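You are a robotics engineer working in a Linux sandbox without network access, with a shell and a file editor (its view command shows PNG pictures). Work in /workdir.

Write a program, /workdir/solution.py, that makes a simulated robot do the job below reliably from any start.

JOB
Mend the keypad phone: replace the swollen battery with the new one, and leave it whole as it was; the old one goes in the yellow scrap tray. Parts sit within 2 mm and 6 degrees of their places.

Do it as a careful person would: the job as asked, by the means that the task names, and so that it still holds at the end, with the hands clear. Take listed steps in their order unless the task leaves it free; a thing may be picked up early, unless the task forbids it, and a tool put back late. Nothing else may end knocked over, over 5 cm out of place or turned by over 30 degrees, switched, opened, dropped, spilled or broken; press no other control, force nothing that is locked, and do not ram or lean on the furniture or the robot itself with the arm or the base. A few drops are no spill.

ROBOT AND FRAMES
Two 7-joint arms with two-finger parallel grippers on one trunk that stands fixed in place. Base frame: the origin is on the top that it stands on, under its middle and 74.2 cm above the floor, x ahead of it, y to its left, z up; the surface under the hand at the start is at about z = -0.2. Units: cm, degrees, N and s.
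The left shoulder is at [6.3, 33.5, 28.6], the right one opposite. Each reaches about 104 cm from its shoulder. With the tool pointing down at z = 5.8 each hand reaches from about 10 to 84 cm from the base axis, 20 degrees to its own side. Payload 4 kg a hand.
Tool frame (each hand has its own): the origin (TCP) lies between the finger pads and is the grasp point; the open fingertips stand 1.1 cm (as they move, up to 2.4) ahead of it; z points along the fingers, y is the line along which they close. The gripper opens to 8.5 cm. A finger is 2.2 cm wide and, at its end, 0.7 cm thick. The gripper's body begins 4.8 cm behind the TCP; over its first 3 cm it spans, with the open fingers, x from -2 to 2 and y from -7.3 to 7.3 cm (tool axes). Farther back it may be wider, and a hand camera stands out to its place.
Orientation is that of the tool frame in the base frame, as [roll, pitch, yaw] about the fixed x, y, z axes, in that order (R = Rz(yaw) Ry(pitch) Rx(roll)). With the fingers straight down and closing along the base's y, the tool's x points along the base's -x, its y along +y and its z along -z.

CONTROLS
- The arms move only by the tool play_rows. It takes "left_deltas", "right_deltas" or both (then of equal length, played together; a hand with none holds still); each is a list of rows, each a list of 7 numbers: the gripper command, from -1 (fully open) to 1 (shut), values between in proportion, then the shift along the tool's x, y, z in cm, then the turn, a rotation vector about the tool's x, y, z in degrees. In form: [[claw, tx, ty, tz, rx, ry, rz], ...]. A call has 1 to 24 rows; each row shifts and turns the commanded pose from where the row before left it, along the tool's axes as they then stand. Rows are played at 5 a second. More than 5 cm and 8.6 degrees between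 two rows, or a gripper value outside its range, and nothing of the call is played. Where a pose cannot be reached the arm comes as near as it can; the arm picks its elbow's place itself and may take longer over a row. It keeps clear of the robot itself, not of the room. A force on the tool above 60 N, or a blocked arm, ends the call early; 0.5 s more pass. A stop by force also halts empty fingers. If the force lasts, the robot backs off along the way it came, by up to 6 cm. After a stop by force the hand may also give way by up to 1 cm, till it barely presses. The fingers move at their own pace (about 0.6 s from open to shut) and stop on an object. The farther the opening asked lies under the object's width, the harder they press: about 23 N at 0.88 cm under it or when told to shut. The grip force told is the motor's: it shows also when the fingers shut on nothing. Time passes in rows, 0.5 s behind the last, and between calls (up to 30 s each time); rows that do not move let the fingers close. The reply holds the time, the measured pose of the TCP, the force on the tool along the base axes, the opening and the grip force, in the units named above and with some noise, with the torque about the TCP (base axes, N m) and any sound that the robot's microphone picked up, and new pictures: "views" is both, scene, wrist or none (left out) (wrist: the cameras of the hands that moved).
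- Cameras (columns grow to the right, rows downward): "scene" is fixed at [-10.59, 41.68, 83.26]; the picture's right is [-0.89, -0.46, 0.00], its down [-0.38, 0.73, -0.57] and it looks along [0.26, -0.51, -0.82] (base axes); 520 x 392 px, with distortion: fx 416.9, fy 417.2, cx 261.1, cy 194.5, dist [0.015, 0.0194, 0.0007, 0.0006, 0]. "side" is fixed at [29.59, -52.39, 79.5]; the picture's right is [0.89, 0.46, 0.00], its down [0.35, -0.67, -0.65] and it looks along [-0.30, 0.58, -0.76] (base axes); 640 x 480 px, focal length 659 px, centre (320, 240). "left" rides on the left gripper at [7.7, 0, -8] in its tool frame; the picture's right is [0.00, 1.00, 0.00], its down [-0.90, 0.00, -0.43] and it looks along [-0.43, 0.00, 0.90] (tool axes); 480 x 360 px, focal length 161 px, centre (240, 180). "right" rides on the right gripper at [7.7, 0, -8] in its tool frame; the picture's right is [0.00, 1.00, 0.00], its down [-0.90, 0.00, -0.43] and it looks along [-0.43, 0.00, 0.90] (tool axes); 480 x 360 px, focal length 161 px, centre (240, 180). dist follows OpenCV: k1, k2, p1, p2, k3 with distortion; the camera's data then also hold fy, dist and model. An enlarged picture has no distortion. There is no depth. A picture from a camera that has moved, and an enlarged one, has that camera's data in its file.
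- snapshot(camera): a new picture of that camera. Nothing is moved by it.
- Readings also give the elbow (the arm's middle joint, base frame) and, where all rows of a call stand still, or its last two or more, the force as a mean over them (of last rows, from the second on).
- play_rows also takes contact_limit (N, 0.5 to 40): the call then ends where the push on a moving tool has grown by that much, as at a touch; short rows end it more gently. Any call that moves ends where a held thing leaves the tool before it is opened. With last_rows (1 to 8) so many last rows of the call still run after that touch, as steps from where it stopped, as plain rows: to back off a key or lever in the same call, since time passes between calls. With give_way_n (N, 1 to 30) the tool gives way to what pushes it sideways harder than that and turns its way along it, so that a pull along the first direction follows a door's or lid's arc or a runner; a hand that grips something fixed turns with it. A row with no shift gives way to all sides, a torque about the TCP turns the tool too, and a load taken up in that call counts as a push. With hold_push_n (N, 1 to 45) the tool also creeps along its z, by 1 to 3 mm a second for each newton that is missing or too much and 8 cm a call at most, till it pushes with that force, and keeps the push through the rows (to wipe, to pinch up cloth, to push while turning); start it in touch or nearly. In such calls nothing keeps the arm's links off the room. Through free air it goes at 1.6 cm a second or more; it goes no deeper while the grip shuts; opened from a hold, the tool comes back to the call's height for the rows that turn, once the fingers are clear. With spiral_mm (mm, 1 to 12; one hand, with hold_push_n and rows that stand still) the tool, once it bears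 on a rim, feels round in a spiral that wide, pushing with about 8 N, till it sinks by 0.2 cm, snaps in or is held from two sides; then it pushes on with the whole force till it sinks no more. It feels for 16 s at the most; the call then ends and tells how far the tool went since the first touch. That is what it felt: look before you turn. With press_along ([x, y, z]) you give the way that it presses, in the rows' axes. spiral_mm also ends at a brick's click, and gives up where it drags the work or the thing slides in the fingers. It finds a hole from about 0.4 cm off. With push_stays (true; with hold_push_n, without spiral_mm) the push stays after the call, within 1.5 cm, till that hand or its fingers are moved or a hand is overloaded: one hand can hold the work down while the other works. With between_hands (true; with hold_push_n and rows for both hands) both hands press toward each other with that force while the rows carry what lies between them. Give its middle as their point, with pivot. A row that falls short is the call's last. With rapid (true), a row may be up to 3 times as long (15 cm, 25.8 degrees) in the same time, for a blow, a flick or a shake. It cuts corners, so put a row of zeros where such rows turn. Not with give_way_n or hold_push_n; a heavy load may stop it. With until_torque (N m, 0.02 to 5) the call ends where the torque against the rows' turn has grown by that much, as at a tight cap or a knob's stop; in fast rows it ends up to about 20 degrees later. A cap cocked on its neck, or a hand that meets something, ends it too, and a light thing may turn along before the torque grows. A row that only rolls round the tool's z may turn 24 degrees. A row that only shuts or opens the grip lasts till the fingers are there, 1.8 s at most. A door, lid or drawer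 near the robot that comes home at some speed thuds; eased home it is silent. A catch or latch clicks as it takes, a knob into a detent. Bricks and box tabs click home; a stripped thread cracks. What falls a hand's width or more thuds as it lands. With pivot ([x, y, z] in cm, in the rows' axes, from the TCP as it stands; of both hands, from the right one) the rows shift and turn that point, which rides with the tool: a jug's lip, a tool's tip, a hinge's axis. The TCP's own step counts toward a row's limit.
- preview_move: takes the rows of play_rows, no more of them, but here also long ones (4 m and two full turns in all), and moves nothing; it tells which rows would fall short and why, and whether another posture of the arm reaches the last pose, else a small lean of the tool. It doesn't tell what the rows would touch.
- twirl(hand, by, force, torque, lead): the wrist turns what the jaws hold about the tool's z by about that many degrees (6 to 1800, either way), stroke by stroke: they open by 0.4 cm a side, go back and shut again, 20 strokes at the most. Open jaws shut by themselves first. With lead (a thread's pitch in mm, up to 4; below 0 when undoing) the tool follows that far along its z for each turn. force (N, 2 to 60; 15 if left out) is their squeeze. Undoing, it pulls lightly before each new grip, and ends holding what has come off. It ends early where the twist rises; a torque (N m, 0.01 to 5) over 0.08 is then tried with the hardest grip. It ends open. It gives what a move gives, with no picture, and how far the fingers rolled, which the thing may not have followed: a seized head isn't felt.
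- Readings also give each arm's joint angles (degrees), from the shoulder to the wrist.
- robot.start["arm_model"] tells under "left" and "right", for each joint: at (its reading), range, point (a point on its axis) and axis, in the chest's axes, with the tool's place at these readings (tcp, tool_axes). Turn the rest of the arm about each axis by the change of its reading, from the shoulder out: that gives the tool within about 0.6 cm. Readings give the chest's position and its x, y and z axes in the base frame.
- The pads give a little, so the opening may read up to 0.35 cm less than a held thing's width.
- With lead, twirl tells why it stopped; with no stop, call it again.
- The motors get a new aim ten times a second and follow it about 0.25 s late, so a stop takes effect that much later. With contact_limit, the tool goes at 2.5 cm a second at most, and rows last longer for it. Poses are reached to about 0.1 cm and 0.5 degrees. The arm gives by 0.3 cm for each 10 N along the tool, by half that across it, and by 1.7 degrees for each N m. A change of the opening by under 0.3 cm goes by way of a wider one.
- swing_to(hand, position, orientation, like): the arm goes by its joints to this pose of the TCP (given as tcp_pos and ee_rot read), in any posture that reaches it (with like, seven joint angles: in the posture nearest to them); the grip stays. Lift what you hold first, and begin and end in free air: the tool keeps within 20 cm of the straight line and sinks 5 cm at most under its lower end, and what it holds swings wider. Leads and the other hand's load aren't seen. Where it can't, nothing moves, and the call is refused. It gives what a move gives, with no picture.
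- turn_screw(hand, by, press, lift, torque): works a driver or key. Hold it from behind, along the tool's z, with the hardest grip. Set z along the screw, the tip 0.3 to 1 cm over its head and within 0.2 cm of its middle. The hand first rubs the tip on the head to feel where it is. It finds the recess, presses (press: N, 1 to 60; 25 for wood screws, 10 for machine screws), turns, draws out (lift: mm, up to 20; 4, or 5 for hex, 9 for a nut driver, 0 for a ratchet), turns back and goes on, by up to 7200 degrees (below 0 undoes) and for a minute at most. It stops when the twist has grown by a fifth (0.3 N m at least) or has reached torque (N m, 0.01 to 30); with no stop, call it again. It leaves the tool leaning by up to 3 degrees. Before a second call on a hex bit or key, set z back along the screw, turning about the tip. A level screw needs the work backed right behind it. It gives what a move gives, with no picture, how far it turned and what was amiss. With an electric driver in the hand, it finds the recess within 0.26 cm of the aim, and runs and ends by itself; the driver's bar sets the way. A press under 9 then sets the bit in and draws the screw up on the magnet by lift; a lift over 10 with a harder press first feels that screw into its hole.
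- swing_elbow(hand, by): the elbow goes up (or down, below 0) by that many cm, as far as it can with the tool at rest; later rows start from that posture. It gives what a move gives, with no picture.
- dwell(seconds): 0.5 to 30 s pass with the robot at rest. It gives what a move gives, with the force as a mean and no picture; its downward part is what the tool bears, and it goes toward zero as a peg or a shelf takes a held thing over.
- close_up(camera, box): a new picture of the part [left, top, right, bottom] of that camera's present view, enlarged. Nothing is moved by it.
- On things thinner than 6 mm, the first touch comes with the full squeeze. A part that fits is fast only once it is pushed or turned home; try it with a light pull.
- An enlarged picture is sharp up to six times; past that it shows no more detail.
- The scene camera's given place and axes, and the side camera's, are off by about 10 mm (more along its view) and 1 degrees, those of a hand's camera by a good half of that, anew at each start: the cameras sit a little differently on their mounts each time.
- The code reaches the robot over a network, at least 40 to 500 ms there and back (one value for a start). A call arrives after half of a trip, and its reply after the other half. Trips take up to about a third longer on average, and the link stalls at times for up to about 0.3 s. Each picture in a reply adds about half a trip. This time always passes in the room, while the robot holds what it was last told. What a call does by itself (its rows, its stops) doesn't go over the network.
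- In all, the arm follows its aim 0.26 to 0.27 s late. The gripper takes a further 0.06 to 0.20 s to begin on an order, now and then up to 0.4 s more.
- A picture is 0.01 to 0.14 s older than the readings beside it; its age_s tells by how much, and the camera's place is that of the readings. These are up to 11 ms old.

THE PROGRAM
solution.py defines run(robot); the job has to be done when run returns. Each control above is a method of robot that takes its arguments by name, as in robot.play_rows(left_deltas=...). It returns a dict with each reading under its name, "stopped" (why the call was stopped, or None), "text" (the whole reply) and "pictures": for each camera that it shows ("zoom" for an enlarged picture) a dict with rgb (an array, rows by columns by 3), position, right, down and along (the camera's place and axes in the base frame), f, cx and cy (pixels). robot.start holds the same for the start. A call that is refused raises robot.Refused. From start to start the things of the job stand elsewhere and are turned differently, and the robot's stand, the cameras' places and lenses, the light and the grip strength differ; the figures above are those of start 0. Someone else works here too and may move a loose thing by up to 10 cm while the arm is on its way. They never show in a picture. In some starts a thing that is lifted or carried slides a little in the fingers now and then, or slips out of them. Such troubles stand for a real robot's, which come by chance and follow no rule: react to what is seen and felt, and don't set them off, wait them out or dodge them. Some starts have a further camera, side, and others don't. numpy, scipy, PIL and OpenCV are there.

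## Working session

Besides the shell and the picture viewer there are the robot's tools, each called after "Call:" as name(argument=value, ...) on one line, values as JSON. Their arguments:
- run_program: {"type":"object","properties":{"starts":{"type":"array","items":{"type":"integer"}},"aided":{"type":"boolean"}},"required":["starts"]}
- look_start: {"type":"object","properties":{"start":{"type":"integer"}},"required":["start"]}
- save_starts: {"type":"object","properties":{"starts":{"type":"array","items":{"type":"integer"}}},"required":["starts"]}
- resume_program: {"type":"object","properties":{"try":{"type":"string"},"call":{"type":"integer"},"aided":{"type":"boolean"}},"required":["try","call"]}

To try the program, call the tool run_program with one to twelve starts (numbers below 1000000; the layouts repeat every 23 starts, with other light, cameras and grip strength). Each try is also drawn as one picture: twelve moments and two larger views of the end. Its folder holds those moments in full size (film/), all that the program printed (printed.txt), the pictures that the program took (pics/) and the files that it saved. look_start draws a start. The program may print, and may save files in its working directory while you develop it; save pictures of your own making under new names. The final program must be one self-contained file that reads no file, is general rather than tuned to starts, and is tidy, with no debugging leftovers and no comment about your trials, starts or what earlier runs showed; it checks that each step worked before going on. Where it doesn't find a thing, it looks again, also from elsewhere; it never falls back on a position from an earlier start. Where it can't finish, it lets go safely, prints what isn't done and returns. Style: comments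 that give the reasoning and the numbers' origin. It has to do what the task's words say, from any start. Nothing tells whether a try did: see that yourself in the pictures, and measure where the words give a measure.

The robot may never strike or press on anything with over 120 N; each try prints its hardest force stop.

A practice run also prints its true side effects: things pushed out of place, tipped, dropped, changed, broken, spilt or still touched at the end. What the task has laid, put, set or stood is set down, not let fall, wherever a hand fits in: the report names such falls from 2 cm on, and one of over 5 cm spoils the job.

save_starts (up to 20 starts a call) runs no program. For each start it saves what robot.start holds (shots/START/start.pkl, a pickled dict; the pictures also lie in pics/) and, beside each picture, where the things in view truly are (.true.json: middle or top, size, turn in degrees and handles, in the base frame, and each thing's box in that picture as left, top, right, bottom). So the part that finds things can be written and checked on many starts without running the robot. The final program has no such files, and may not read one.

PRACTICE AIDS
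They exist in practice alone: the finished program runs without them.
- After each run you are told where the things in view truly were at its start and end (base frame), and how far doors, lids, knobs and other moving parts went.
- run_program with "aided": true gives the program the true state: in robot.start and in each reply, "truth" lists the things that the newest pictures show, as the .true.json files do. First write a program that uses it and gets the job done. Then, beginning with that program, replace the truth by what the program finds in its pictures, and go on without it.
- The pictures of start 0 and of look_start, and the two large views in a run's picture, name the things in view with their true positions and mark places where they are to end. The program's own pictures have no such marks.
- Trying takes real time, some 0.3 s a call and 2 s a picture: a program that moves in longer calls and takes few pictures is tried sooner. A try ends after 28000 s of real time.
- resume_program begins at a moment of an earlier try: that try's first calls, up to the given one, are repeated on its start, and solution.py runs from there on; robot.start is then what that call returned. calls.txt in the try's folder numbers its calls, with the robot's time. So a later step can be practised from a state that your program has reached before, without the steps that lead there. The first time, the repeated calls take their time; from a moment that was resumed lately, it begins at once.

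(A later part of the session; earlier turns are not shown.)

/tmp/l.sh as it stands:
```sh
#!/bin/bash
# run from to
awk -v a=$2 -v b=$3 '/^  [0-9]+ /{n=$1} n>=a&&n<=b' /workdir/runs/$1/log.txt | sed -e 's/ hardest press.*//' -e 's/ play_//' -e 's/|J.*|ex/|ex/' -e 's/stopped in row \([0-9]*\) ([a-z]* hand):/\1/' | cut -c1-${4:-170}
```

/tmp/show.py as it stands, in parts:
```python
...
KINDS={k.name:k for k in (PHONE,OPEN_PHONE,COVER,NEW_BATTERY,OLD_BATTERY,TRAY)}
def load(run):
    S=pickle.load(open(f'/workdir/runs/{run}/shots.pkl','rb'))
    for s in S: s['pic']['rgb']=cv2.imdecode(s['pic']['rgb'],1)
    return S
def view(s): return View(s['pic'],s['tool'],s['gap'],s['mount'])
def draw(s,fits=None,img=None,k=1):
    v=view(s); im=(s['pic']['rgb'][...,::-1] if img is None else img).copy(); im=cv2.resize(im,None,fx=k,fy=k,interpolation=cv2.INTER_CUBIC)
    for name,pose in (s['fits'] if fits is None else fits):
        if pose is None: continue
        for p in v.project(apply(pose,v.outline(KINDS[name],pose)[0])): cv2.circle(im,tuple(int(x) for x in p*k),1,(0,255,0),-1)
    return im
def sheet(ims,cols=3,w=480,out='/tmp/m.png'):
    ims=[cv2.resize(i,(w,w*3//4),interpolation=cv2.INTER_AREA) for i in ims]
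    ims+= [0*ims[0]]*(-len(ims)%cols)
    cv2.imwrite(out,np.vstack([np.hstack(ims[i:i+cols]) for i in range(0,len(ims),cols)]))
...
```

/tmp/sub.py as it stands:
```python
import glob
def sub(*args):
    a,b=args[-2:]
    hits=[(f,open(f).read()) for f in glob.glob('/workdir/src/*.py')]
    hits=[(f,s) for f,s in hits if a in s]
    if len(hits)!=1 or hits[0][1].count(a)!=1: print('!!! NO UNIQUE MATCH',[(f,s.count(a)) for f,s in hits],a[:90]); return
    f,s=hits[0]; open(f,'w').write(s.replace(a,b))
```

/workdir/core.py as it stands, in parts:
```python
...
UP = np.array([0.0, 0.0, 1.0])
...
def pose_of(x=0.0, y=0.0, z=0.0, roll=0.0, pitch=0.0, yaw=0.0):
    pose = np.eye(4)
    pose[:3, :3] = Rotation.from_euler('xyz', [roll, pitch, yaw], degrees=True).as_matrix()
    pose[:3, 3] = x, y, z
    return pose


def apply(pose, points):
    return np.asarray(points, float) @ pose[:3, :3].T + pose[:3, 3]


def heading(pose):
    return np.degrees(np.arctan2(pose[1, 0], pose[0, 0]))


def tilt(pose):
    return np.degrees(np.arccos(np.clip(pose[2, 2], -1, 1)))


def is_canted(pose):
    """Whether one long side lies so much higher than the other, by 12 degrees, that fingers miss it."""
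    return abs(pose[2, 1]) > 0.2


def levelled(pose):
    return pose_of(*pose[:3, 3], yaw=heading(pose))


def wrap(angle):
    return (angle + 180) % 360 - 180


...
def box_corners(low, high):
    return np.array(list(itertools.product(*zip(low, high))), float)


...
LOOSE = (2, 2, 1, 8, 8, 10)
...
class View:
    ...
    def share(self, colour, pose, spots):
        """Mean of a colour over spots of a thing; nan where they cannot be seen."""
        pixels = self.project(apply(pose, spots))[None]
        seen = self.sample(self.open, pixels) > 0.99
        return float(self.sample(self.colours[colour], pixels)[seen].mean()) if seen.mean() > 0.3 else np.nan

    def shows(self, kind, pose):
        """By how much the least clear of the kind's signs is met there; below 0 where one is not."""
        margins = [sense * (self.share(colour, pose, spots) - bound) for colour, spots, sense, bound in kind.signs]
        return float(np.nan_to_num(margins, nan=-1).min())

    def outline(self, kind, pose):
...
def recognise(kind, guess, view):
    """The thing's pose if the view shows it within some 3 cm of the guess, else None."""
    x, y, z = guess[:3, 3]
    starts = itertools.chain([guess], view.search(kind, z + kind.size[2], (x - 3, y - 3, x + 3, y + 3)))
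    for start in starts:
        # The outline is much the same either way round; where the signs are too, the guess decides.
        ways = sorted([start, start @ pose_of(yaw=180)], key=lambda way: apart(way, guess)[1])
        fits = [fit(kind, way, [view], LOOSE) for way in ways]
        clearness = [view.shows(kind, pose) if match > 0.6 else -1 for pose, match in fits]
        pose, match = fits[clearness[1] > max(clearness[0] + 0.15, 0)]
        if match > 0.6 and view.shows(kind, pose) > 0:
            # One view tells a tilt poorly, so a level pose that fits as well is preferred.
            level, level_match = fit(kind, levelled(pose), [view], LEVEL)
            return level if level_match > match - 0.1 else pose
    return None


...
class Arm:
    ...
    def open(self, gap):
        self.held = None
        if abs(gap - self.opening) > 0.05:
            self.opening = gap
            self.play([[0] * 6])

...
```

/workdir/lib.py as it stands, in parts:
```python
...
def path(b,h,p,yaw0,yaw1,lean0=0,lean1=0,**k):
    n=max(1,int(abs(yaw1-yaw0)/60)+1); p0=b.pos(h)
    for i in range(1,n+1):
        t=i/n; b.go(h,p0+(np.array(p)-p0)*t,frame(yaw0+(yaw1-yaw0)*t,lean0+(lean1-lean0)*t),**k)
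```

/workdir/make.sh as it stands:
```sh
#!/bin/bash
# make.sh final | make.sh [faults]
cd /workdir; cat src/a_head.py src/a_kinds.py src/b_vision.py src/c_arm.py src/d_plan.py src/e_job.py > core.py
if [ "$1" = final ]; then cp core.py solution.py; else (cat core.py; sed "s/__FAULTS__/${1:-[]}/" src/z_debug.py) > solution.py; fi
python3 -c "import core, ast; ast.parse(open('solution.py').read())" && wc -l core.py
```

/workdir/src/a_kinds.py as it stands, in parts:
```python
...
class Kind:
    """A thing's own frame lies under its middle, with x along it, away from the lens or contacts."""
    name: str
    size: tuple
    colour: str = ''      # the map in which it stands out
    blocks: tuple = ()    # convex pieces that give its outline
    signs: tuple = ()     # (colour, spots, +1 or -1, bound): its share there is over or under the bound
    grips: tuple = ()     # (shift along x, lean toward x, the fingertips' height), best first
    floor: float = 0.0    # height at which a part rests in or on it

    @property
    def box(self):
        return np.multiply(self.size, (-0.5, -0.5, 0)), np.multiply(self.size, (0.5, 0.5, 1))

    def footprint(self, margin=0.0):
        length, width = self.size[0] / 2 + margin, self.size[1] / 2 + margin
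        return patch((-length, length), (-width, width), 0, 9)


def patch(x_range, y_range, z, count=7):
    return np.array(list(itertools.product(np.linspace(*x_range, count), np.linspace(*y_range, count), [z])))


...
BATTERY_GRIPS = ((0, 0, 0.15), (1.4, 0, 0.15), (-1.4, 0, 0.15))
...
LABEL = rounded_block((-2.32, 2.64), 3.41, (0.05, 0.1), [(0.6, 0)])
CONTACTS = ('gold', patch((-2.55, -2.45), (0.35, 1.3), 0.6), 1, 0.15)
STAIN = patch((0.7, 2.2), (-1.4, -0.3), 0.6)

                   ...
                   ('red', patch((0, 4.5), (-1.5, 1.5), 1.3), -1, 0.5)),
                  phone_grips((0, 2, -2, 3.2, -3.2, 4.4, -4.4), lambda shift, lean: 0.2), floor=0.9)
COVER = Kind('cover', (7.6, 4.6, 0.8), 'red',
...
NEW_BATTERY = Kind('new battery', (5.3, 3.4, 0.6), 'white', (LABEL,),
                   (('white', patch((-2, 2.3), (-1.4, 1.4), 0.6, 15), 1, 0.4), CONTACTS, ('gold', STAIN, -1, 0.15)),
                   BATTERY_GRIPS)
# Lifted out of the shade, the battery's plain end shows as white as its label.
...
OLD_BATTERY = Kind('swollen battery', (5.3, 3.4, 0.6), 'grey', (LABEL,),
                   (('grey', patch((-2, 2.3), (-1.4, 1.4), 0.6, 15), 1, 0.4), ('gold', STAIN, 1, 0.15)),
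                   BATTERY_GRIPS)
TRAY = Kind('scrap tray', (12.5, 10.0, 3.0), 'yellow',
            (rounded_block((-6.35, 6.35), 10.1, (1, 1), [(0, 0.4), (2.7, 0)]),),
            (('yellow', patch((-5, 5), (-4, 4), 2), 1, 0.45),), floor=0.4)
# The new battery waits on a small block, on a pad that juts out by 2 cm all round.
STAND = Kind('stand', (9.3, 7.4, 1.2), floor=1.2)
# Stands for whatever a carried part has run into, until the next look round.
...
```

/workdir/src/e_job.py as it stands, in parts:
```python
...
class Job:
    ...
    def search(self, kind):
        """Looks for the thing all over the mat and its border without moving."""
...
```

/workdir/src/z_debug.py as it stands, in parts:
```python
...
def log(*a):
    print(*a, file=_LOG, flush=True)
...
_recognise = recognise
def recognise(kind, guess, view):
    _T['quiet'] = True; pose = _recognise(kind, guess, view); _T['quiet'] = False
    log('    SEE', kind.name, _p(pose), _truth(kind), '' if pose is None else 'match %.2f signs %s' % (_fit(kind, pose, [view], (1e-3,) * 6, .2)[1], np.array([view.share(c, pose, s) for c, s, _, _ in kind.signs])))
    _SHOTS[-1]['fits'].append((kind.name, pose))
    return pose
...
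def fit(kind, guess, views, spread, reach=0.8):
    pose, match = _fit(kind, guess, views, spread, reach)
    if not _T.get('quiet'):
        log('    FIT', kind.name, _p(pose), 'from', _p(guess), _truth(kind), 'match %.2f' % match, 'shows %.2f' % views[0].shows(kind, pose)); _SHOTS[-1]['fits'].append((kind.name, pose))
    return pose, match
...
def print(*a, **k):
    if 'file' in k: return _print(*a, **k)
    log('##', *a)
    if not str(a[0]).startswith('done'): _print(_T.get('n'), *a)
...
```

```bash
cd /workdir && bash /tmp/l.sh 036_start72 88 105 200 | grep -v "FIT\|tray\|new batt"; echo; bash /tmp/l.sh 036_start70 87 98 200 | grep -v "FIT\|tray\|new batt"; echo; bash /tmp/l.sh 036_start73 89 120 200 | grep -v "FIT\|tray\|new batt"
```

```text
  88 165s r 16.73 0.09 4.64 | -179.9 0.0 -114.8 |F -0.4 |g 5.52 0.0 |ex 17 
## the cover slipped out of the fingers
  89 166s r 16.73 0.08 4.64 | -179.9 0.0 -114.8 |F -1.0 |g 7.39 0.2 |ex 17 
  90 168s r 16.82 0.12 10.65 | -179.9 0.1 -114.8 |F 0.0 |g 7.39 0.0 |ex 16 
  91 170s r 17.02 -2.0 26.0 | 179.7 0.0 179.9 |F 0.1 |g 7.39 0.1 |ex 9 
  94 LOOK #31 open phone
    SEE open phone (16.71 -4.75 0.11 | 0.0 -0.0 -114.7) TRUE (16.7 -4.8 0.0 | tilt 0 yaw -115.0) match 0.85 signs [0.96 0.25]
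  95 LOOK #32 cover
    SEE cover (16.65 0.84 0.55 | 0.0 -0.0 -126.6) TRUE (16.5 0.8 0.0 | tilt 22 yaw -127.0) match 0.78 signs [1.]
    PLAN None 0.2s
    PLAN_DRAG ('left', '(-1.90 0.00 3.20 | 180.0 0.0 30.0)', '(15.00 6.00 0.00 | 0.0 0.0 -126.8)') 3.4s
  96 178s r 20.03 -2.09 22.01 | -179.4 -0.2 -179.9 |F 0.8 |g 7.39 0.1 |ex 10 
  97 184s r swing 27.98 -34.99 27.02 | -179.9 -0.1 0.1 |F -0.7 |g 7.39 0.1 |ex -1 
  98 185s l 27.98 34.98 26.96 | 179.9 0.0 0.0 |F 0.2 |g 8.52 0.0 |ex 0 
  99 191s l swing 17.04 1.98 26.0 | -179.9 0.2 179.9 |F 0.2 |g 8.52 0.1 |ex 8 
  100 193s l 17.04 1.98 25.98 | -179.9 0.2 -180.0 |F 0.4 |g 1.04 0.0 |ex 8 
  101 196s l 17.81 2.42 9.07 | 179.7 0.2 -96.6 |F -0.9 |g 1.04 0.1 |ex 10 
  102 198s l 17.88 2.31 4.55 | -179.9 -0.1 -97.2 |F 1.4 |g 1.04 0.7 |ex 12 
  103 199s l 17.86 2.34 4.53 | -179.9 -0.1 -97.2 |F 1.6 |g 1.04 0.1 |ex 12 3 touch
    LOWER 1.3299943560120449 0.0s
  104 204s l 16.16 7.47 2.69 | -179.9 -0.1 -96.7 |F 0.2 |g 1.04 0.0 |ex 13 
## the left arm fell short of its aim
  105 205s l 16.16 7.47 2.69 | -179.9 -0.1 -96.7 |F 0.8 |g 2.95 0.0 |ex 13 

  87 166s r 16.34 -3.67 4.67 | 179.7 0.0 -115.1 |F 1.0 |g 5.5 0.1 |ex 18 
## the cover slipped out of the fingers
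  88 167s r 16.34 -3.67 4.67 | 179.7 0.0 -115.1 |F -0.5 |g 7.39 0.1 |ex 18 
  89 169s r 16.31 -3.65 10.77 | 179.7 0.0 -115.1 |F -0.1 |g 7.43 0.2 |ex 16 
  90 171s r 17.04 -1.99 26.03 | -180.0 -0.1 -180.0 |F 0.0 |g 7.39 0.2 |ex 9 
  93 LOOK #31 open phone
    SEE open phone (16.59 -4.51 0.09 | 0.0 -0.0 -115.3) TRUE (16.7 -4.6 0.0 | tilt 0 yaw -115.0) match 0.71 signs [1.   0.47]
  94 LOOK #32 cover
    SEE cover (16.30 -1.82 1.46 | 0.0 -0.0 -114.3) TRUE (16.4 -1.9 0.6 | tilt 14 yaw -115.0) match 0.83 signs [1.]
    PLAN ('right', '(0.00 0.00 2.37 | 180.0 0.0 0.0)', '(16.38 -1.84 0.90 | 0.0 0.0 -114.4)') 0.0s
  95 176s r 17.03 -2.02 25.95 | -179.9 -0.2 -179.8 |F 0.6 |g 5.7 0.0 |ex 9 
  96 178s r 16.43 -1.83 9.29 | 179.9 0.1 -114.6 |F -0.2 |g 5.7 0.1 |ex 17 
  97 LOOK #33 cover
    SEE cover (16.48 -1.83 1.31 | 12.6 -2.9 -114.7) TRUE (16.4 -1.9 0.6 | tilt 14 yaw -115.0) match 0.85 signs [1.]
    PLAN None 0.0s
    PLAN_DRAG None 2.5s
## no hand has room to move the cover
  98 184s r 16.97 -1.98 26.11 | -180.0 0.3 179.9 |F 0.0 |g 5.7 0.0 |ex 9 

  89 159s r 16.24 -3.97 4.8 | 179.7 0.1 -114.5 |F 0.8 |g 5.53 0.1 |ex 17 
## the cover slipped out of the fingers
  90 161s r 16.24 -3.97 4.79 | 179.7 0.1 -114.5 |F 0.1 |g 7.4 0.1 |ex 17 
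  91 162s r 16.37 -3.98 10.82 | 179.7 0.1 -114.5 |F 0.2 |g 7.4 0.1 |ex 15 
  92 165s r 16.84 -2.0 25.96 | 179.9 0.1 179.8 |F -0.1 |g 7.4 0.2 |ex 9 
  95 LOOK #31 open phone
    SEE open phone (16.60 -4.82 0.03 | 0.0 -0.0 -114.5) TRUE (16.6 -4.8 0.0 | tilt 0 yaw -115.0) match 0.76 signs [0.96 0.33]
  96 LOOK #32 cover
    SEE cover (15.08 -1.48 0.65 | 0.0 0.0 -121.8) TRUE (15.0 -1.4 0.0 | tilt 22 yaw -122.0) match 0.79 signs [1.]
    PLAN None 0.2s
    PLAN_DRAG None 16.8s
## no hand has room to move the cover
  97 186s r 17.0 -2.04 26.01 | -180.0 0.0 179.9 |F 0.0 |g 7.4 0.1 |ex 9 
  100 LOOK #35 open phone
    SEE open phone (16.61 -4.84 0.05 | 0.0 -0.0 -114.5) TRUE (16.6 -4.8 0.0 | tilt 0 yaw -115.0) match 0.76 signs [0.96 0.33]
  101 LOOK #36 cover
    SEE cover (15.09 -1.49 0.68 | 0.0 0.0 -121.8) TRUE (15.0 -1.4 0.0 | tilt 22 yaw -122.0) match 0.78 signs [1.]
    PLAN None 0.2s
    PLAN_DRAG None 17.7s
## no hand has room to move the cover
  102 207s r 17.03 -2.0 25.96 | 180.0 0.0 -179.6 |F 0.7 |g 7.4 0.0 |ex 9 
  105 LOOK #39 open phone
    SEE open phone (16.56 -4.81 0.04 | 0.0 -0.0 -114.5) TRUE (16.6 -4.8 0.0 | tilt 0 yaw -115.0) match 0.76 signs [0.96 0.34]
  106 LOOK #40 cover
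    SEE cover (15.03 -1.46 0.71 | 0.0 0.0 -121.9) TRUE (15.0 -1.4 0.0 | tilt 22 yaw -122.0) match 0.79 signs [1.]
    PLAN None 0.2s
    PLAN_DRAG ('left', '(-0.00 -0.21 3.43 | 180.0 20.0 90.0)', '(15.25 7.25 0.00 | 0.0 0.0 -121.9)') 1.9s
  107 213s r 20.09 -2.1 21.91 | -179.7 -0.4 179.9 |F -0.1 |g 7.4 0.0 |ex 11 
  108 219s r swing 27.99 -34.97 27.05 | 179.9 0.1 0.0 |F -1.5 |g 7.4 0.1 |ex 0 
  109 220s l 27.98 34.95 27.03 | -180.0 -0.2 0.0 |F 0.5 |g 8.55 0.1 |ex -1 
  110 226s l swing 16.95 1.96 25.97 | 179.9 0.0 -179.8 |F 0.5 |g 8.55 0.0 |ex 8 
  111 228s l 16.98 2.0 25.96 | 179.9 0.0 -179.8 |F 0.0 |g 1.03 0.0 |ex 8 
  112 233s l 16.53 -2.43 9.81 | 179.9 19.8 -32.0 |F 0.6 |g 1.03 0.1 |ex 12 
  113 235s l 14.76 -1.32 5.41 | -179.9 20.3 -32.0 |F 0.2 |g 1.03 0.1 |ex 12 
  114 237s l 14.86 -1.41 5.04 | -180.0 19.9 -32.1 |F 0.7 |g 1.03 0.0 |ex 12 
  115 238s l 14.85 -1.42 4.68 | -180.0 19.9 -32.1 |F -0.3 |g 1.03 0.1 |ex 12 
  116 239s l 14.84 -1.27 4.42 | 180.0 19.9 -31.5 |F 0.6 |g 1.03 0.0 |ex 12 
  117 240s l 14.86 -1.32 4.32 | 180.0 19.9 -31.6 |F 0.6 |g 1.03 0.1 |ex 13 3 touch
    LOWER 0.18165938982750696 0.0s
  118 246s l 15.12 5.47 2.67 | 179.7 19.5 -31.7 |F 4.9 |g 1.03 0.1 |ex 15 
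  119 248s l 15.2 7.23 2.64 | 179.7 19.6 -31.6 |F 5.8 |g 1.03 0.1 |ex 15 
## the left arm fell short of its aim
  120 249s l 15.19 7.25 2.65 | 179.7 19.6 -31.6 |F -0.6 |g 2.97 0.1 |ex 15 
```

```bash
cd /workdir && python3 - <<'EOF'
import sys; sys.path.insert(0,'/tmp')
from show import *
ims=[]
for run,ns in (('036_start72',[32]),('036_start70',[32,33]),('036_start73',[32]),('036_start74',[32]),('036_start69',[32])):
    S=load(run)
    for n in ns:
        im=draw(S[n]); cv2.putText(im,run[-2:]+' #%d'%n,(5,25),0,.9,(255,255,255),2); ims.append(im)
sheet(ims)
EOF
```

```text
(no output)
```

View /tmp/m.png

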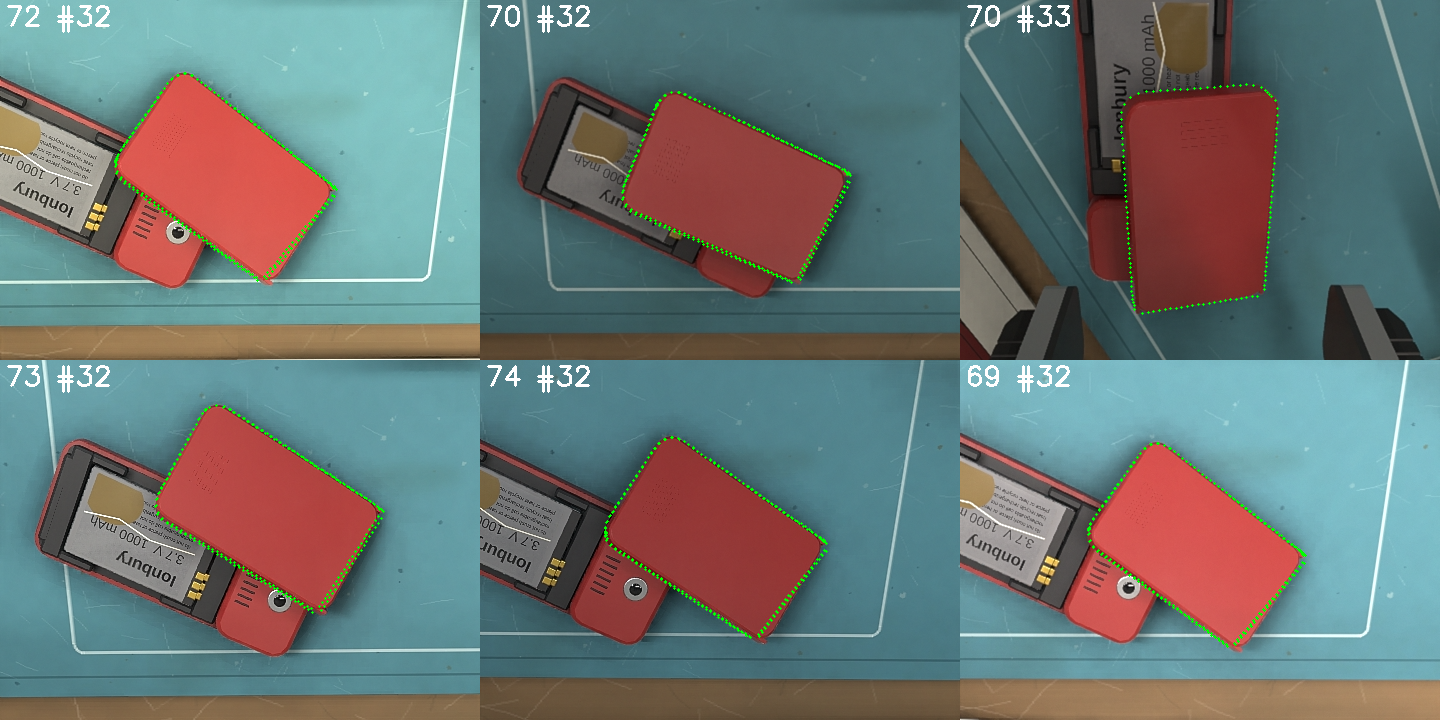

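```bash
cd /workdir && f(){ bash /tmp/l.sh $1 $2 $3 170 | grep -v "FIT\|LOOK\|tray\|swing\|SEE open" | grep "SEE $4\|PLAN\|##\|LOWER\|SPARE\|touch\|F [3-9]"; }; echo 69; f 036_start69 88 125 cover; f 036_start69 176 290 "new batt"; echo 74;  f 036_start74 84 125 cover; f 036_start74 165 250 "new batt"
```

```text
69
## the cover slipped out of the fingers
    SEE cover (17.04 2.03 0.37 | 0.0 -0.0 -126.2) TRUE (17.0 2.0 0.0 | tilt 22 yaw -126.0) match 0.77 signs [1.]
    PLAN ('right', '(-2.00 0.00 2.37 | 180.0 0.0 0.0)', '(17.09 2.05 0.00 | 0.0 0.0 -126.3)') 0.1s
    SEE cover (17.04 2.03 0.29 | 0.0 -0.0 -126.2) TRUE (17.0 2.0 0.0 | tilt 22 yaw -126.0) match 0.70 signs [1.]
    SPARE_PLACE (17.00 8.00 0.00 | 0.0 0.0 -126.7) 0.5s
  110 195s r 18.17 9.61 2.33 | -179.9 0.2 -126.7 |F 0.5 |g 4.54 36.8 |ex 19 3 touch
    LOWER -0.009991380831006591 0.0s
    SEE cover (17.12 7.89 -0.05 | 0.0 -0.0 -125.2) TRUE (17.2 7.8 0.0 | tilt 0 yaw -125.0) match 0.98 signs [1.]
## done: take the cover off
    SEE cover (17.13 7.89 -0.03 | 0.0 -0.0 -125.2) TRUE (17.2 7.8 0.0 | tilt 0 yaw -125.0) match 0.98 signs [1.]
## INJECT new battery 1 0.45 (13.26 -13.38 2.45 | 0.1 -0.1 -99.9)
## the new battery slipped out of the fingers
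    SEE new battery (13.48 -12.87 0.83 | 1.4 -11.2 -102.4) TRUE (13.6 -12.7 0.0 | tilt 14 yaw -103.0) match 1.00 signs [0.98 1.   0.  ]
    SEE new battery (13.47 -12.89 0.86 | 1.7 -11.7 -102.4) TRUE (13.6 -12.7 0.0 | tilt 14 yaw -103.0) match 1.00 signs [0.98 1.   0.  ]
    PLAN ('left', '(0.00 0.00 2.48 | 180.0 0.0 0.0)', '(15.84 -5.77 0.90 | 0.0 -0.0 -115.3)') 0.1s
    PLAN ('left', '(0.00 0.00 2.48 | 180.0 0.0 0.0)', '(15.84 -5.77 0.90 | 0.0 -0.0 -115.3)') 0.1s
    SEE new battery (13.36 -13.15 0.70 | 0.1 -11.1 -102.9) TRUE (13.6 -12.7 0.0 | tilt 14 yaw -103.0) match 1.00 signs [0.99 0.94 0.  ]
## the new battery did not lie flat
    SPARE_PLACE (5.00 -10.00 0.00 | 0.0 0.0 -102.9) 0.6s
  212 331s l 4.93 -10.0 3.17 | 180.0 -0.1 -103.2 |F 0.5 |g 3.38 33.9 |ex 3 3 touch
    LOWER 0.18791488625328512 0.0s
    SEE new battery (4.95 -9.81 -0.13 | -0.0 0.0 -103.1) TRUE (5.0 -9.5 0.0 | tilt 0 yaw -103.0) match 1.00 signs [0.97 0.34 0.  ]
    SEE new battery (4.95 -9.81 -0.14 | -0.0 0.0 -103.2) TRUE (5.0 -9.5 0.0 | tilt 0 yaw -103.0) match 1.00 signs [0.97 0.31 0.  ]
    PLAN ('left', '(0.00 0.00 2.48 | 180.0 0.0 0.0)', '(15.86 -5.77 0.90 | 0.0 -0.0 -115.3)') 0.1s
    PLAN ('left', '(0.00 0.00 2.48 | 180.0 0.0 0.0)', '(15.86 -5.77 0.90 | 0.0 -0.0 -115.3)') 0.1s
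    SEE new battery (4.93 -9.70 -0.03 | 0.0 -0.0 -103.2) TRUE (5.0 -9.5 0.0 | tilt 0 yaw -103.0) match 1.00 signs [0.96 0.97 0.  ]
## the fingers closed to 2.42 cm, not on the new battery
    SEE new battery None TRUE (4.3 0.1 0.0 | tilt 0 yaw -104.0) 
    SEE new battery None TRUE (4.3 0.1 0.0 | tilt 0 yaw -104.0) 
    SEE new battery None TRUE (4.3 0.1 0.0 | tilt 0 yaw -104.0) 
    SEE new battery None TRUE (4.3 0.1 0.0 | tilt 0 yaw -104.0) 
    SEE new battery None TRUE (4.3 0.1 0.0 | tilt 0 yaw -104.0) 
    SEE new battery None TRUE (4.3 0.1 0.0 | tilt 0 yaw -104.0) 
    SEE new battery None TRUE (4.3 0.1 0.0 | tilt 0 yaw -104.0) 
    SEE new battery None TRUE (4.3 0.1 0.0 | tilt 0 yaw -104.0) 
    SEE new battery None TRUE (4.3 0.1 0.0 | tilt 0 yaw -104.0) 
    SEE new battery None TRUE (4.3 0.1 0.0 | tilt 0 yaw -104.0) 
    SEE new battery None TRUE (4.3 0.1 0.0 | tilt 0 yaw -104.0) 
    SEE new battery None TRUE (4.3 0.1 0.0 | tilt 0 yaw -104.0) 
    SEE new battery None TRUE (4.3 0.1 0.0 | tilt 0 yaw -104.0) 
    SEE new battery None TRUE (4.3 0.1 0.0 | tilt 0 yaw -104.0) 
    SEE new battery (5.42 14.23 -0.55 | 0.0 -0.0 -138.5) TRUE (4.3 0.1 0.0 | tilt 0 yaw -104.0) match 0.77 signs [0.96 1.   0.  ]
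    PLAN None 0.0s
    PLAN None 0.0s
    PLAN ('right', '(1.40 0.00 2.48 | 180.0 0.0 0.0)', '(5.42 14.23 -0.55 | 0.0 0.0 -138.5)') 0.1s
    SEE new battery None TRUE (4.3 0.1 0.0 | tilt 0 yaw -104.0) 
    SEE new battery None TRUE (4.3 0.1 0.0 | tilt 0 yaw -104.0) 
    SEE new battery (5.68 13.90 1.36 | 7.6 3.3 -140.5) TRUE (4.3 0.1 0.0 | tilt 0 yaw -104.0) match 0.95 signs [0.83 1.   0.  ]
    PLAN None 0.0s
    PLAN None 0.1s
    PLAN_DRAG ('right', '(0.00 0.00 3.00 | 180.0 0.0 0.0)', '(14.00 22.00 0.00 | 0.0 0.0 -140.5)') 0.4s
    LOWER -inf 0.0s
    SEE new battery (5.72 13.82 1.51 | 7.9 2.8 -140.4) TRUE (4.3 0.1 0.0 | tilt 0 yaw -104.0) match 0.90 signs [0.78 1.   0.  ]
    PLAN None 0.0s
    PLAN None 0.1s
    PLAN_DRAG None 1.5s
## no hand has room to move the new battery
    SEE new battery (5.69 13.83 1.49 | 8.1 2.7 -140.4) TRUE (4.3 0.1 0.0 | tilt 0 yaw -104.0) match 0.89 signs [0.78 1.   0.  ]
    SEE new battery (5.70 13.83 1.50 | 8.3 2.8 -140.4) TRUE (4.3 0.1 0.0 | tilt 0 yaw -104.0) match 0.89 signs [0.78 1.   0.  ]
    PLAN None 0.0s
    PLAN None 0.0s
    PLAN None 0.1s
    PLAN_DRAG None 1.5s
## no hand has room to move the new battery
74
## the cover slipped out of the fingers
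    SEE cover (16.78 2.22 0.35 | 0.0 0.0 -123.0) TRUE (16.7 2.2 0.0 | tilt 22 yaw -123.0) match 0.70 signs [1.]
    PLAN ('right', '(-2.00 0.00 2.37 | 180.0 0.0 0.0)', '(16.83 2.24 0.00 | 0.0 0.0 -123.2)') 0.1s
    SEE cover (16.82 2.31 0.01 | 0.0 -0.0 -123.0) TRUE (16.7 2.2 0.0 | tilt 22 yaw -123.0) match 0.62 signs [1.]
    SPARE_PLACE (16.25 7.00 0.00 | 0.0 0.0 -123.4) 0.3s
  104 199s r 17.37 8.68 2.35 | 179.9 0.0 -123.2 |F 0.4 |g 4.49 33.2 |ex 18 3 touch
    LOWER -0.039999194903388435 0.0s
    SEE cover (16.41 6.76 -0.03 | 0.0 -0.0 -122.3) TRUE (16.5 6.8 0.0 | tilt 0 yaw -122.0) match 0.98 signs [1.]
## done: take the cover off
    SEE cover (16.44 6.79 -0.05 | 0.0 -0.0 -122.3) TRUE (16.5 6.8 0.0 | tilt 0 yaw -122.0) match 0.98 signs [1.]
    PLAN ('right', '(0.00 0.00 2.48 | 180.0 0.0 0.0)', '(4.68 14.53 0.40 | 0.0 0.0 -144.9)') 0.3s
## INJECT new battery 1 0.28 (13.12 -14.59 1.93 | 0.2 0.1 -97.1)
## the new battery slipped out of the fingers
    SEE new battery (13.06 -13.87 1.11 | 1.2 -14.0 -94.8) TRUE (13.1 -13.7 0.0 | tilt 18 yaw -95.0) match 1.00 signs [0.98 1.   0.  ]
    SEE new battery (13.07 -13.92 1.02 | 1.6 -15.2 -94.9) TRUE (13.1 -13.7 0.0 | tilt 18 yaw -95.0) match 1.00 signs [0.98 1.   0.  ]
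    PLAN ('left', '(0.00 0.00 2.48 | 180.0 0.0 0.0)', '(16.11 -6.10 0.90 | 0.0 -0.0 -115.2)') 0.1s
    PLAN ('left', '(0.00 0.00 2.48 | 180.0 0.0 0.0)', '(16.11 -6.10 0.90 | 0.0 -0.0 -115.2)') 0.1s
    SEE new battery (13.10 -14.18 0.92 | 0.0 -14.2 -95.1) TRUE (13.1 -13.7 0.0 | tilt 18 yaw -95.0) match 1.00 signs [0.99 0.94 0.  ]
## the new battery did not lie flat
    SPARE_PLACE (4.25 -14.00 0.00 | 0.0 0.0 -94.6) 0.5s
  198 335s l 4.23 -13.84 4.1 | -179.9 0.2 -94.9 |F 3.4 |g 3.39 30.2 |ex 2 
  199 336s l 4.22 -13.96 3.84 | 179.9 0.1 -94.9 |F 4.6 |g 3.39 30.2 |ex 2 
  200 338s l 4.22 -14.04 3.6 | 179.4 0.1 -95.0 |F 4.9 |g 3.39 30.1 |ex 2 
  201 339s l 4.3 -13.93 3.25 | 179.7 0.1 -94.8 |F 4.6 |g 3.39 29.9 |ex 2 
  202 340s l 4.3 -13.98 3.04 | 179.7 0.4 -94.8 |F 6.2 |g 3.39 30.1 |ex 2 
  203 341s l 4.28 -14.01 2.82 | 179.7 0.4 -94.8 |F 8.2 |g 3.39 30.1 |ex 2 
    LOWER -0.3508617312278415 0.0s
    SEE new battery (4.27 -13.64 -0.17 | 0.0 0.0 -94.8) TRUE (4.3 -13.3 0.0 | tilt 0 yaw -95.0) match 1.00 signs [0.97 0.33 0.  ]
    SEE new battery (4.28 -13.64 -0.17 | 0.0 0.0 -94.8) TRUE (4.3 -13.3 0.0 | tilt 0 yaw -95.0) match 1.00 signs [0.97 0.29 0.  ]
    PLAN ('left', '(0.00 0.00 2.48 | 180.0 0.0 0.0)', '(16.12 -6.07 0.90 | 0.0 -0.0 -115.1)') 0.1s
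    PLAN ('left', '(0.00 0.00 2.48 | 180.0 0.0 0.0)', '(16.12 -6.07 0.90 | 0.0 -0.0 -115.1)') 0.1s
    SEE new battery (4.32 -13.55 -0.07 | 0.0 -0.0 -94.8) TRUE (4.3 -13.3 0.0 | tilt 0 yaw -95.0) match 1.00 signs [0.95 0.92 0.  ]
## the fingers closed to 2.38 cm, not on the new battery
    SEE new battery None TRUE (5.6 -8.0 0.0 | tilt 0 yaw -95.0) 
    SEE new battery (5.55 -8.26 -0.16 | -0.0 0.0 -95.0) TRUE (5.6 -8.0 0.0 | tilt 0 yaw -95.0) match 1.00 signs [0.97 0.27 0.  ]
    SEE new battery (5.55 -8.27 -0.16 | -0.0 0.0 -95.0) TRUE (5.6 -8.0 0.0 | tilt 0 yaw -95.0) match 1.00 signs [0.97 0.24 0.  ]
    PLAN ('left', '(0.00 0.00 2.48 | 180.0 0.0 0.0)', '(16.12 -6.09 0.90 | 0.0 -0.0 -115.1)') 0.2s
    PLAN ('left', '(0.00 0.00 2.48 | 180.0 0.0 0.0)', '(16.12 -6.09 0.90 | 0.0 -0.0 -115.1)') 0.2s
    SEE new battery (5.59 -8.22 -0.02 | 0.0 -0.0 -95.0) TRUE (5.6 -8.0 0.0 | tilt 0 yaw -95.0) match 1.00 signs [0.97 0.95 0.  ]
  246 409s l 15.97 -6.21 3.39 | -179.8 0.3 -114.8 |F 0.2 |g 3.4 29.8 |ex 13 3 touch
    LOWER -0.0338634715198558 0.0s
  247 410s l 15.97 -6.26 3.36 | -179.8 0.1 -114.8 |F 8.4 |g 3.4 29.9 |ex 13 
  248 412s l 15.95 -6.24 3.38 | -179.8 0.1 -114.8 |F 3.6 |g 3.4 30.2 |ex 13 
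```

```bash
cd /workdir && f(){ bash /tmp/l.sh $1 $2 $3 170 | grep -v "FIT\|LOOK\|SEE scrap\|swing\|SEE open" | grep "SEE $4\|PLAN\|##\|LOWER\|SPARE\|touch\|F [3-9]"; }; echo 71; f 036_start71 86 130 cover | head -24; echo ...;  f 036_start71 340 383 cover
```

```text
71
    SPARE_PLACE (2.25 15.25 0.00 | 0.0 0.0 -115.2) 12.8s
## INJECT cover 1 0.43 (19.08 10.48 3.35 | 0.3 -0.2 -115.2)
## the cover slipped out of the fingers
    SEE cover None TRUE (19.3 11.4 0.0 | tilt 42 yaw -112.0) 
    SEE cover None TRUE (19.3 11.4 0.0 | tilt 42 yaw -112.0) 
    SEE cover None TRUE (19.3 11.4 0.0 | tilt 42 yaw -112.0) 
    SEE cover None TRUE (19.3 11.4 0.0 | tilt 42 yaw -112.0) 
    SEE cover None TRUE (19.3 11.4 0.0 | tilt 42 yaw -112.0) 
    SEE cover None TRUE (19.3 11.4 0.0 | tilt 42 yaw -112.0) 
    SEE cover None TRUE (19.3 11.4 0.0 | tilt 42 yaw -112.0) 
    SEE cover None TRUE (19.3 11.4 0.0 | tilt 42 yaw -112.0) 
    SEE cover None TRUE (19.3 11.4 0.0 | tilt 42 yaw -112.0) 
    SEE cover None TRUE (19.3 11.4 0.0 | tilt 42 yaw -112.0) 
    SEE cover None TRUE (19.3 11.4 0.0 | tilt 42 yaw -112.0) 
    SEE cover None TRUE (19.3 11.4 0.0 | tilt 42 yaw -112.0) 
    SEE cover None TRUE (19.3 11.4 0.0 | tilt 42 yaw -112.0) 
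    SEE cover None TRUE (19.3 11.4 0.0 | tilt 42 yaw -112.0) 
    SEE cover None TRUE (19.3 11.4 0.0 | tilt 42 yaw -112.0) 
    SEE cover None TRUE (19.3 11.4 0.0 | tilt 42 yaw -112.0) 
    SEE cover None TRUE (19.3 11.4 0.0 | tilt 42 yaw -112.0) 
    SEE cover None TRUE (19.3 11.4 0.0 | tilt 42 yaw -112.0) 
    SEE cover (19.13 12.37 -2.94 | -0.0 -0.0 -111.8) TRUE (19.3 11.4 0.0 | tilt 42 yaw -112.0) match 0.78 signs [1.]
## done: take the cover off
...
  343 617s l 16.2 -6.14 3.42 | 179.9 -0.2 -114.4 |F 0.5 |g 3.43 39.3 |ex 13 3 touch
    LOWER 0.02580522664283391 0.0s
  344 618s l 16.21 -6.17 3.4 | 179.7 -0.2 -114.5 |F 8.3 |g 3.43 38.6 |ex 13 
## done: put the new battery in
    SEE cover None TRUE (19.3 11.5 0.0 | tilt 42 yaw -112.0) 
    SEE cover None TRUE (19.3 11.5 0.0 | tilt 42 yaw -112.0) 
    SEE cover None TRUE (19.3 11.5 0.0 | tilt 42 yaw -112.0) 
    SEE cover None TRUE (19.3 11.5 0.0 | tilt 42 yaw -112.0) 
    SEE cover None TRUE (19.3 11.5 0.0 | tilt 42 yaw -112.0) 
    SEE cover None TRUE (19.3 11.5 0.0 | tilt 42 yaw -112.0) 
    SEE cover None TRUE (19.3 11.5 0.0 | tilt 42 yaw -112.0) 
    SEE cover None TRUE (19.3 11.5 0.0 | tilt 42 yaw -112.0) 
    SEE cover None TRUE (19.3 11.5 0.0 | tilt 42 yaw -112.0) 
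    SEE cover None TRUE (19.3 11.5 0.0 | tilt 42 yaw -112.0) 
    SEE cover None TRUE (19.3 11.5 0.0 | tilt 42 yaw -112.0) 
    SEE cover None TRUE (19.3 11.5 0.0 | tilt 42 yaw -112.0) 
    SEE cover None TRUE (19.3 11.5 0.0 | tilt 42 yaw -112.0) 
    SEE cover None TRUE (19.3 11.5 0.0 | tilt 42 yaw -112.0) 
    SEE cover None TRUE (19.3 11.5 0.0 | tilt 42 yaw -112.0) 
    SEE cover None TRUE (19.3 11.5 0.0 | tilt 42 yaw -112.0) 
    SEE cover None TRUE (19.3 11.5 0.0 | tilt 42 yaw -112.0) 
    SEE cover None TRUE (19.3 11.5 0.0 | tilt 42 yaw -112.0) 
    SEE cover (19.25 13.05 -1.77 | -0.0 -0.0 -112.6) TRUE (19.3 11.5 0.0 | tilt 42 yaw -112.0) match 0.66 signs [1.]
    SEE cover (19.25 13.03 -1.73 | -0.0 -0.0 -112.5) TRUE (19.3 11.5 0.0 | tilt 42 yaw -112.0) match 0.68 signs [1.]
    PLAN None 0.0s
    PLAN None 0.0s
    PLAN None 0.1s
    PLAN_DRAG None 1.0s
## no hand has room to move the cover
```

```bash
cd /workdir && grep -B1 "SEE new battery (5.68\|SEE new battery (13.36" runs/036_start69/log.txt | grep LOOK; grep -B1 "SEE cover None" runs/036_start71/log.txt | grep LOOK | head -2; python3 - <<'EOF'
import sys,re; sys.path.insert(0,'/tmp')
from show import *
def find(run,pat,k=0):
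    n=None;hits=[]
    for l in open(f'/workdir/runs/{run}/log.txt'):
        m=re.search(r'LOOK #(\d+)',l)
        if m: n=int(m[1])
        if pat in l: hits.append(n)
    return hits[k]
ims=[]
for run,pat,k in (('036_start69','SEE new battery (5.68',0),('036_start69','SEE new battery (13.36',0),('036_start69','SEE new battery None',0),('036_start71','SEE cover None',0),('036_start74','SEE new battery (4.27',0),('036_start74','SEE new battery (13.10',0)):
    S=load(run); n=find(run,pat,k)
    im=draw(S[n]); cv2.putText(im,run[-2:]+' #%d'%n,(5,25),0,.9,(255,255,255),2); ims.append(im)
sheet(ims)
EOF
```

```text
  189 LOOK #74 new battery
  268 LOOK #122 new battery
  293 LOOK #134 new battery
  307 LOOK #146 new battery
  311 LOOK #150 new battery
  99 LOOK #32 cover
  101 LOOK #34 cover
```

View /tmp/m.png

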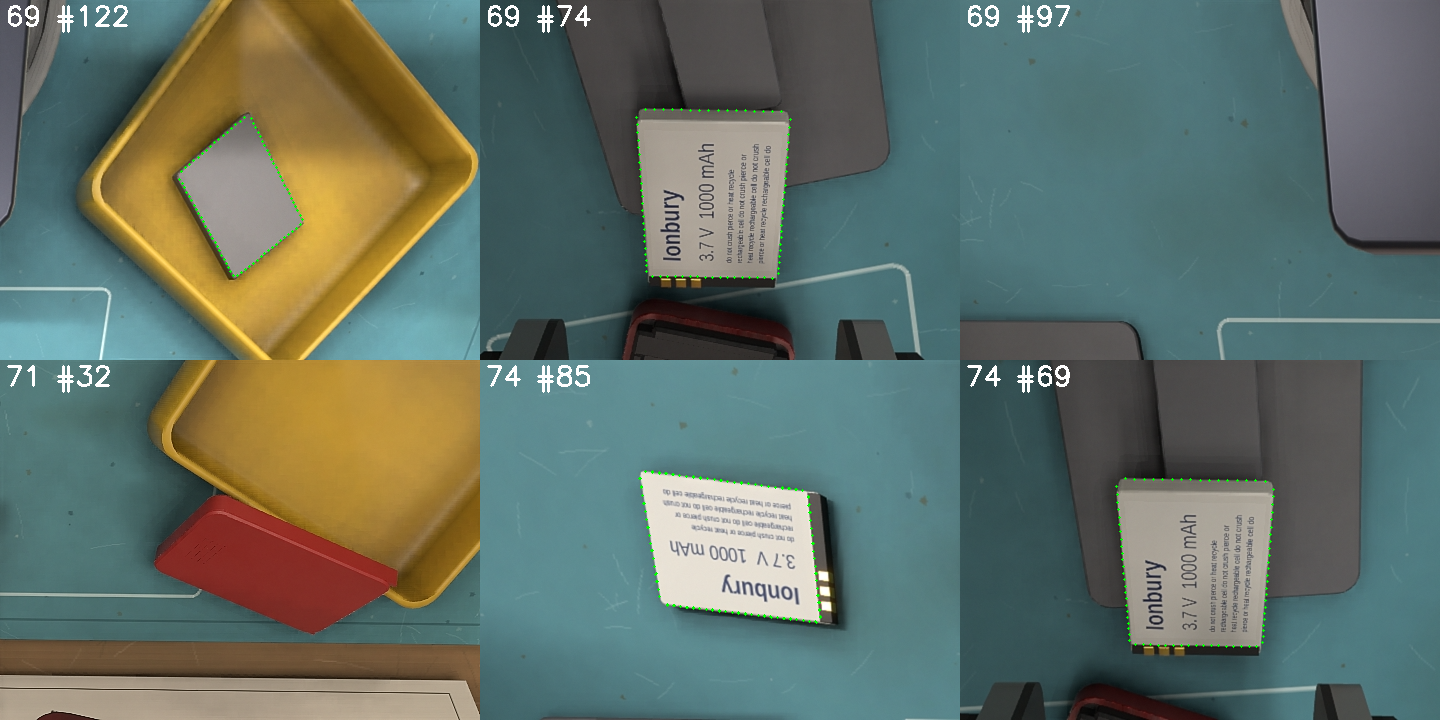

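```bash
cd /workdir && python3 - <<'EOF'
import sys; sys.path.insert(0,'/tmp')
from sub import sub
sub('''def is_canted(pose):
    """Whether one long side lies so much higher than the other, by 12 degrees, that fingers miss it."""
    return abs(pose[2, 1]) > 0.2


def levelled(pose):''','''def levelled(pose):''')
sub('''    floor: float = 0.0    # height at which a part rests in or on it
''','''    floor: float = 0.0    # height at which a part rests in or on it
    solids: tuple = ()    # the boxes that fingers must keep out of, if not the whole box
    upturned: tuple = ()  # the signs when it lies on its back
''')
sub('''    def footprint(self, margin=0.0):''','''    @property
    def is_part(self):
        """A part is short enough to be gripped by its ends, and may come to lean on other things."""
        return self.size[0] < 8

    def footprint(self, margin=0.0):''')
sub('''CONTACTS = ('gold', patch((-2.55, -2.45), (0.35, 1.3), 0.6), 1, 0.15)
''','''LABEL_FACE = patch((-2, 2.3), (-1.4, 1.4), 0.6, 15)
CONTACTS = patch((-2.55, -2.45), (0.35, 1.3), 0.6)
''')
sub('''(('white', patch((-2, 2.3), (-1.4, 1.4), 0.6, 15), 1, 0.4), CONTACTS, ('gold', STAIN, -1, 0.15)),
                   BATTERY_GRIPS)''','''(('white', LABEL_FACE, 1, 0.4), ('gold', CONTACTS, 1, 0.15), ('gold', STAIN, -1, 0.15),
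                    ('gold', CONTACTS * [1, -1, 1], -1, 0.5)), BATTERY_GRIPS)''')
sub('''(('grey', patch((-2, 2.3), (-1.4, 1.4), 0.6, 15), 1, 0.4), ('gold', STAIN, 1, 0.15)),
                   BATTERY_GRIPS)''','''(('grey', LABEL_FACE, 1, 0.4), ('gold', STAIN, 1, 0.15)), BATTERY_GRIPS,
                   upturned=(('grey', LABEL_FACE, 1, 0.8), ('gold', np.vstack([CONTACTS, CONTACTS * [-1, -1, 1]]), -1, 0.03)))''')
sub('''lambda shift, lean: 0.2), floor=0.9)''','''lambda shift, lean: 0.2), floor=0.9,
                  solids=(((-5.4, -2.3, 0), (5.4, 2.3, 0.9)), ((-5.4, -2.3, 0), (-2.2, 2.3, 1.7)),
                          ((-1.2, -1.7, 0), (4.1, 1.7, 1.5))))''')
sub('''1, 0.45),), floor=0.4)''','''1, 0.45),), floor=0.4,
            solids=(((-6.25, -5, 0), (-5.65, 5, 3)), ((5.65, -5, 0), (6.25, 5, 3)),
                    ((-6.25, -5, 0), (6.25, -4.4, 3)), ((-6.25, 4.4, 0), (6.25, 5, 3))))''')
sub('''(9.3, 7.4, 1.2), floor=1.2)''','''(9.3, 7.4, 1.2), floor=1.2,
             solids=(((-4.65, -3.7, 0), (4.65, 3.7, 0.2)), ((-2.4, -1.2, 0), (2.4, 1.2, 1.2))))''')
sub('''        margins = [sense * (self.share(colour, pose, spots) - bound) for colour, spots, sense, bound in kind.signs]
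        return float(np.nan_to_num(margins, nan=-1).min())
''','''        return max(min(np.nan_to_num(sense * (self.share(colour, pose, spots) - bound), nan=-1)
                       for colour, spots, sense, bound in signs) for signs in (kind.signs, kind.upturned) if signs)
''')
sub('''def recognise(kind, guess, view):''','''def fit_leaning(kind, pose, view):
    """The best of the fits that begin with the part leaning, one edge on the mat, along the line
    of sight to the pose."""
    fits = []
    for roll, pitch in ((22, 0), (-22, 0), (42, 0), (-42, 0), (0, 18), (0, -18)):
        start = levelled(pose) @ pose_of(roll=roll, pitch=pitch)
        top = apply(pose, kind.size[2] * UP)
        height = -(apply(start, box_corners(*kind.box)) - apply(start, kind.size[2] * UP))[:, 2].min()
        top += (top - view.camera[:3, 3]) * (height - top[2]) / (top[2] - view.camera[2, 3])
        start[:3, 3] = top - kind.size[2] * start[:3, 2]
        fits.append(fit(kind, start, [view], LOOSE))
    return max(fits, key=lambda found: found[1])


def recognise(kind, guess, view):''')
sub('''        if match > 0.6 and view.shows(kind, pose) > 0:
''','''        if kind.is_part and 0.3 < match < 0.9:
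            leaning, leaning_match = fit_leaning(kind, pose, view)
            if leaning_match > match + 0.08:
                pose, match = leaning, leaning_match
        if match > 0.6 and view.shows(kind, pose) > 0:
''')
EOF
./make.sh; cat > /tmp/ev2.py <<'EOF'
import sys,re,time; sys.path.insert(0,'/tmp')
from show import *
NAMES={'cover':'battery cover','new battery':'new battery','swollen battery':'swollen battery'}
seen=set()
for run in sys.argv[1:]:
    S=load(run)
    for n,s in enumerate(S):
        if s['kind'] in NAMES and s['held'] is None and s['truth'] and NAMES[s['kind']] in s['truth']:
            t=s['truth'][NAMES[s['kind']]]; v=view(s); key=(run,s['kind'],tuple(t['centre']),round(v.camera[2,3]/8),s['arm'])
            if t['tilt']<3 or key in seen: continue
            seen.add(key); k=KINDS[s['kind']]; t0=time.time(); p=recognise(k,s['pose'],v)
            if p is None: print(run[-2:],n,k.name[:7],'camz %.0f'%v.camera[2,3],'None',t['centre'],t['tilt']); continue
            c=apply(p,k.size[2]/2*UP)
            print(run[-2:],n,k.name[:7],'camz %.0f'%v.camera[2,3],'err %.2f %.2f %.2f'%tuple(c-t['centre']),'tilt %.0f/%d'%(tilt(p),t['tilt']),'yaw %.0f'%wrap(heading(p)-t['yaw']),'match %.2f'%fit(k,p,[v],(1e-3,)*6,.2)[1],'%.1fs'%(time.time()-t0))
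EOF
python3 /tmp/ev2.py 036_start69 036_start70 036_start71 036_start72 036_start73 036_start74 031_start64 031_start66 031_start54
```

```text
!!! NO UNIQUE MATCH [('/workdir/src/b_vision.py', 1), ('/workdir/src/z_debug.py', 1)] def recognise(kind, guess, view):
1424 core.pyTraceback (most recent call last):
  File "/tmp/ev2.py", line 11, in <module>
    seen.add(key); k=KINDS[s['kind']]; t0=time.time(); p=recognise(k,s['pose'],v)
                                                         ~~~~~~~~~^^^^^^^^^^^^^^^
  File "/workdir/core.py", line 422, in recognise
    pose, match = fits[clearness[1] > max(clearness[0] + 0.15, 0)]
                  ~~~~^^^^^^^^^^^^^^^^^^^^^^^^^^^^^^^^^^^^^^^^^^^^
TypeError: list indices must be integers or slices, not numpy.bool
```

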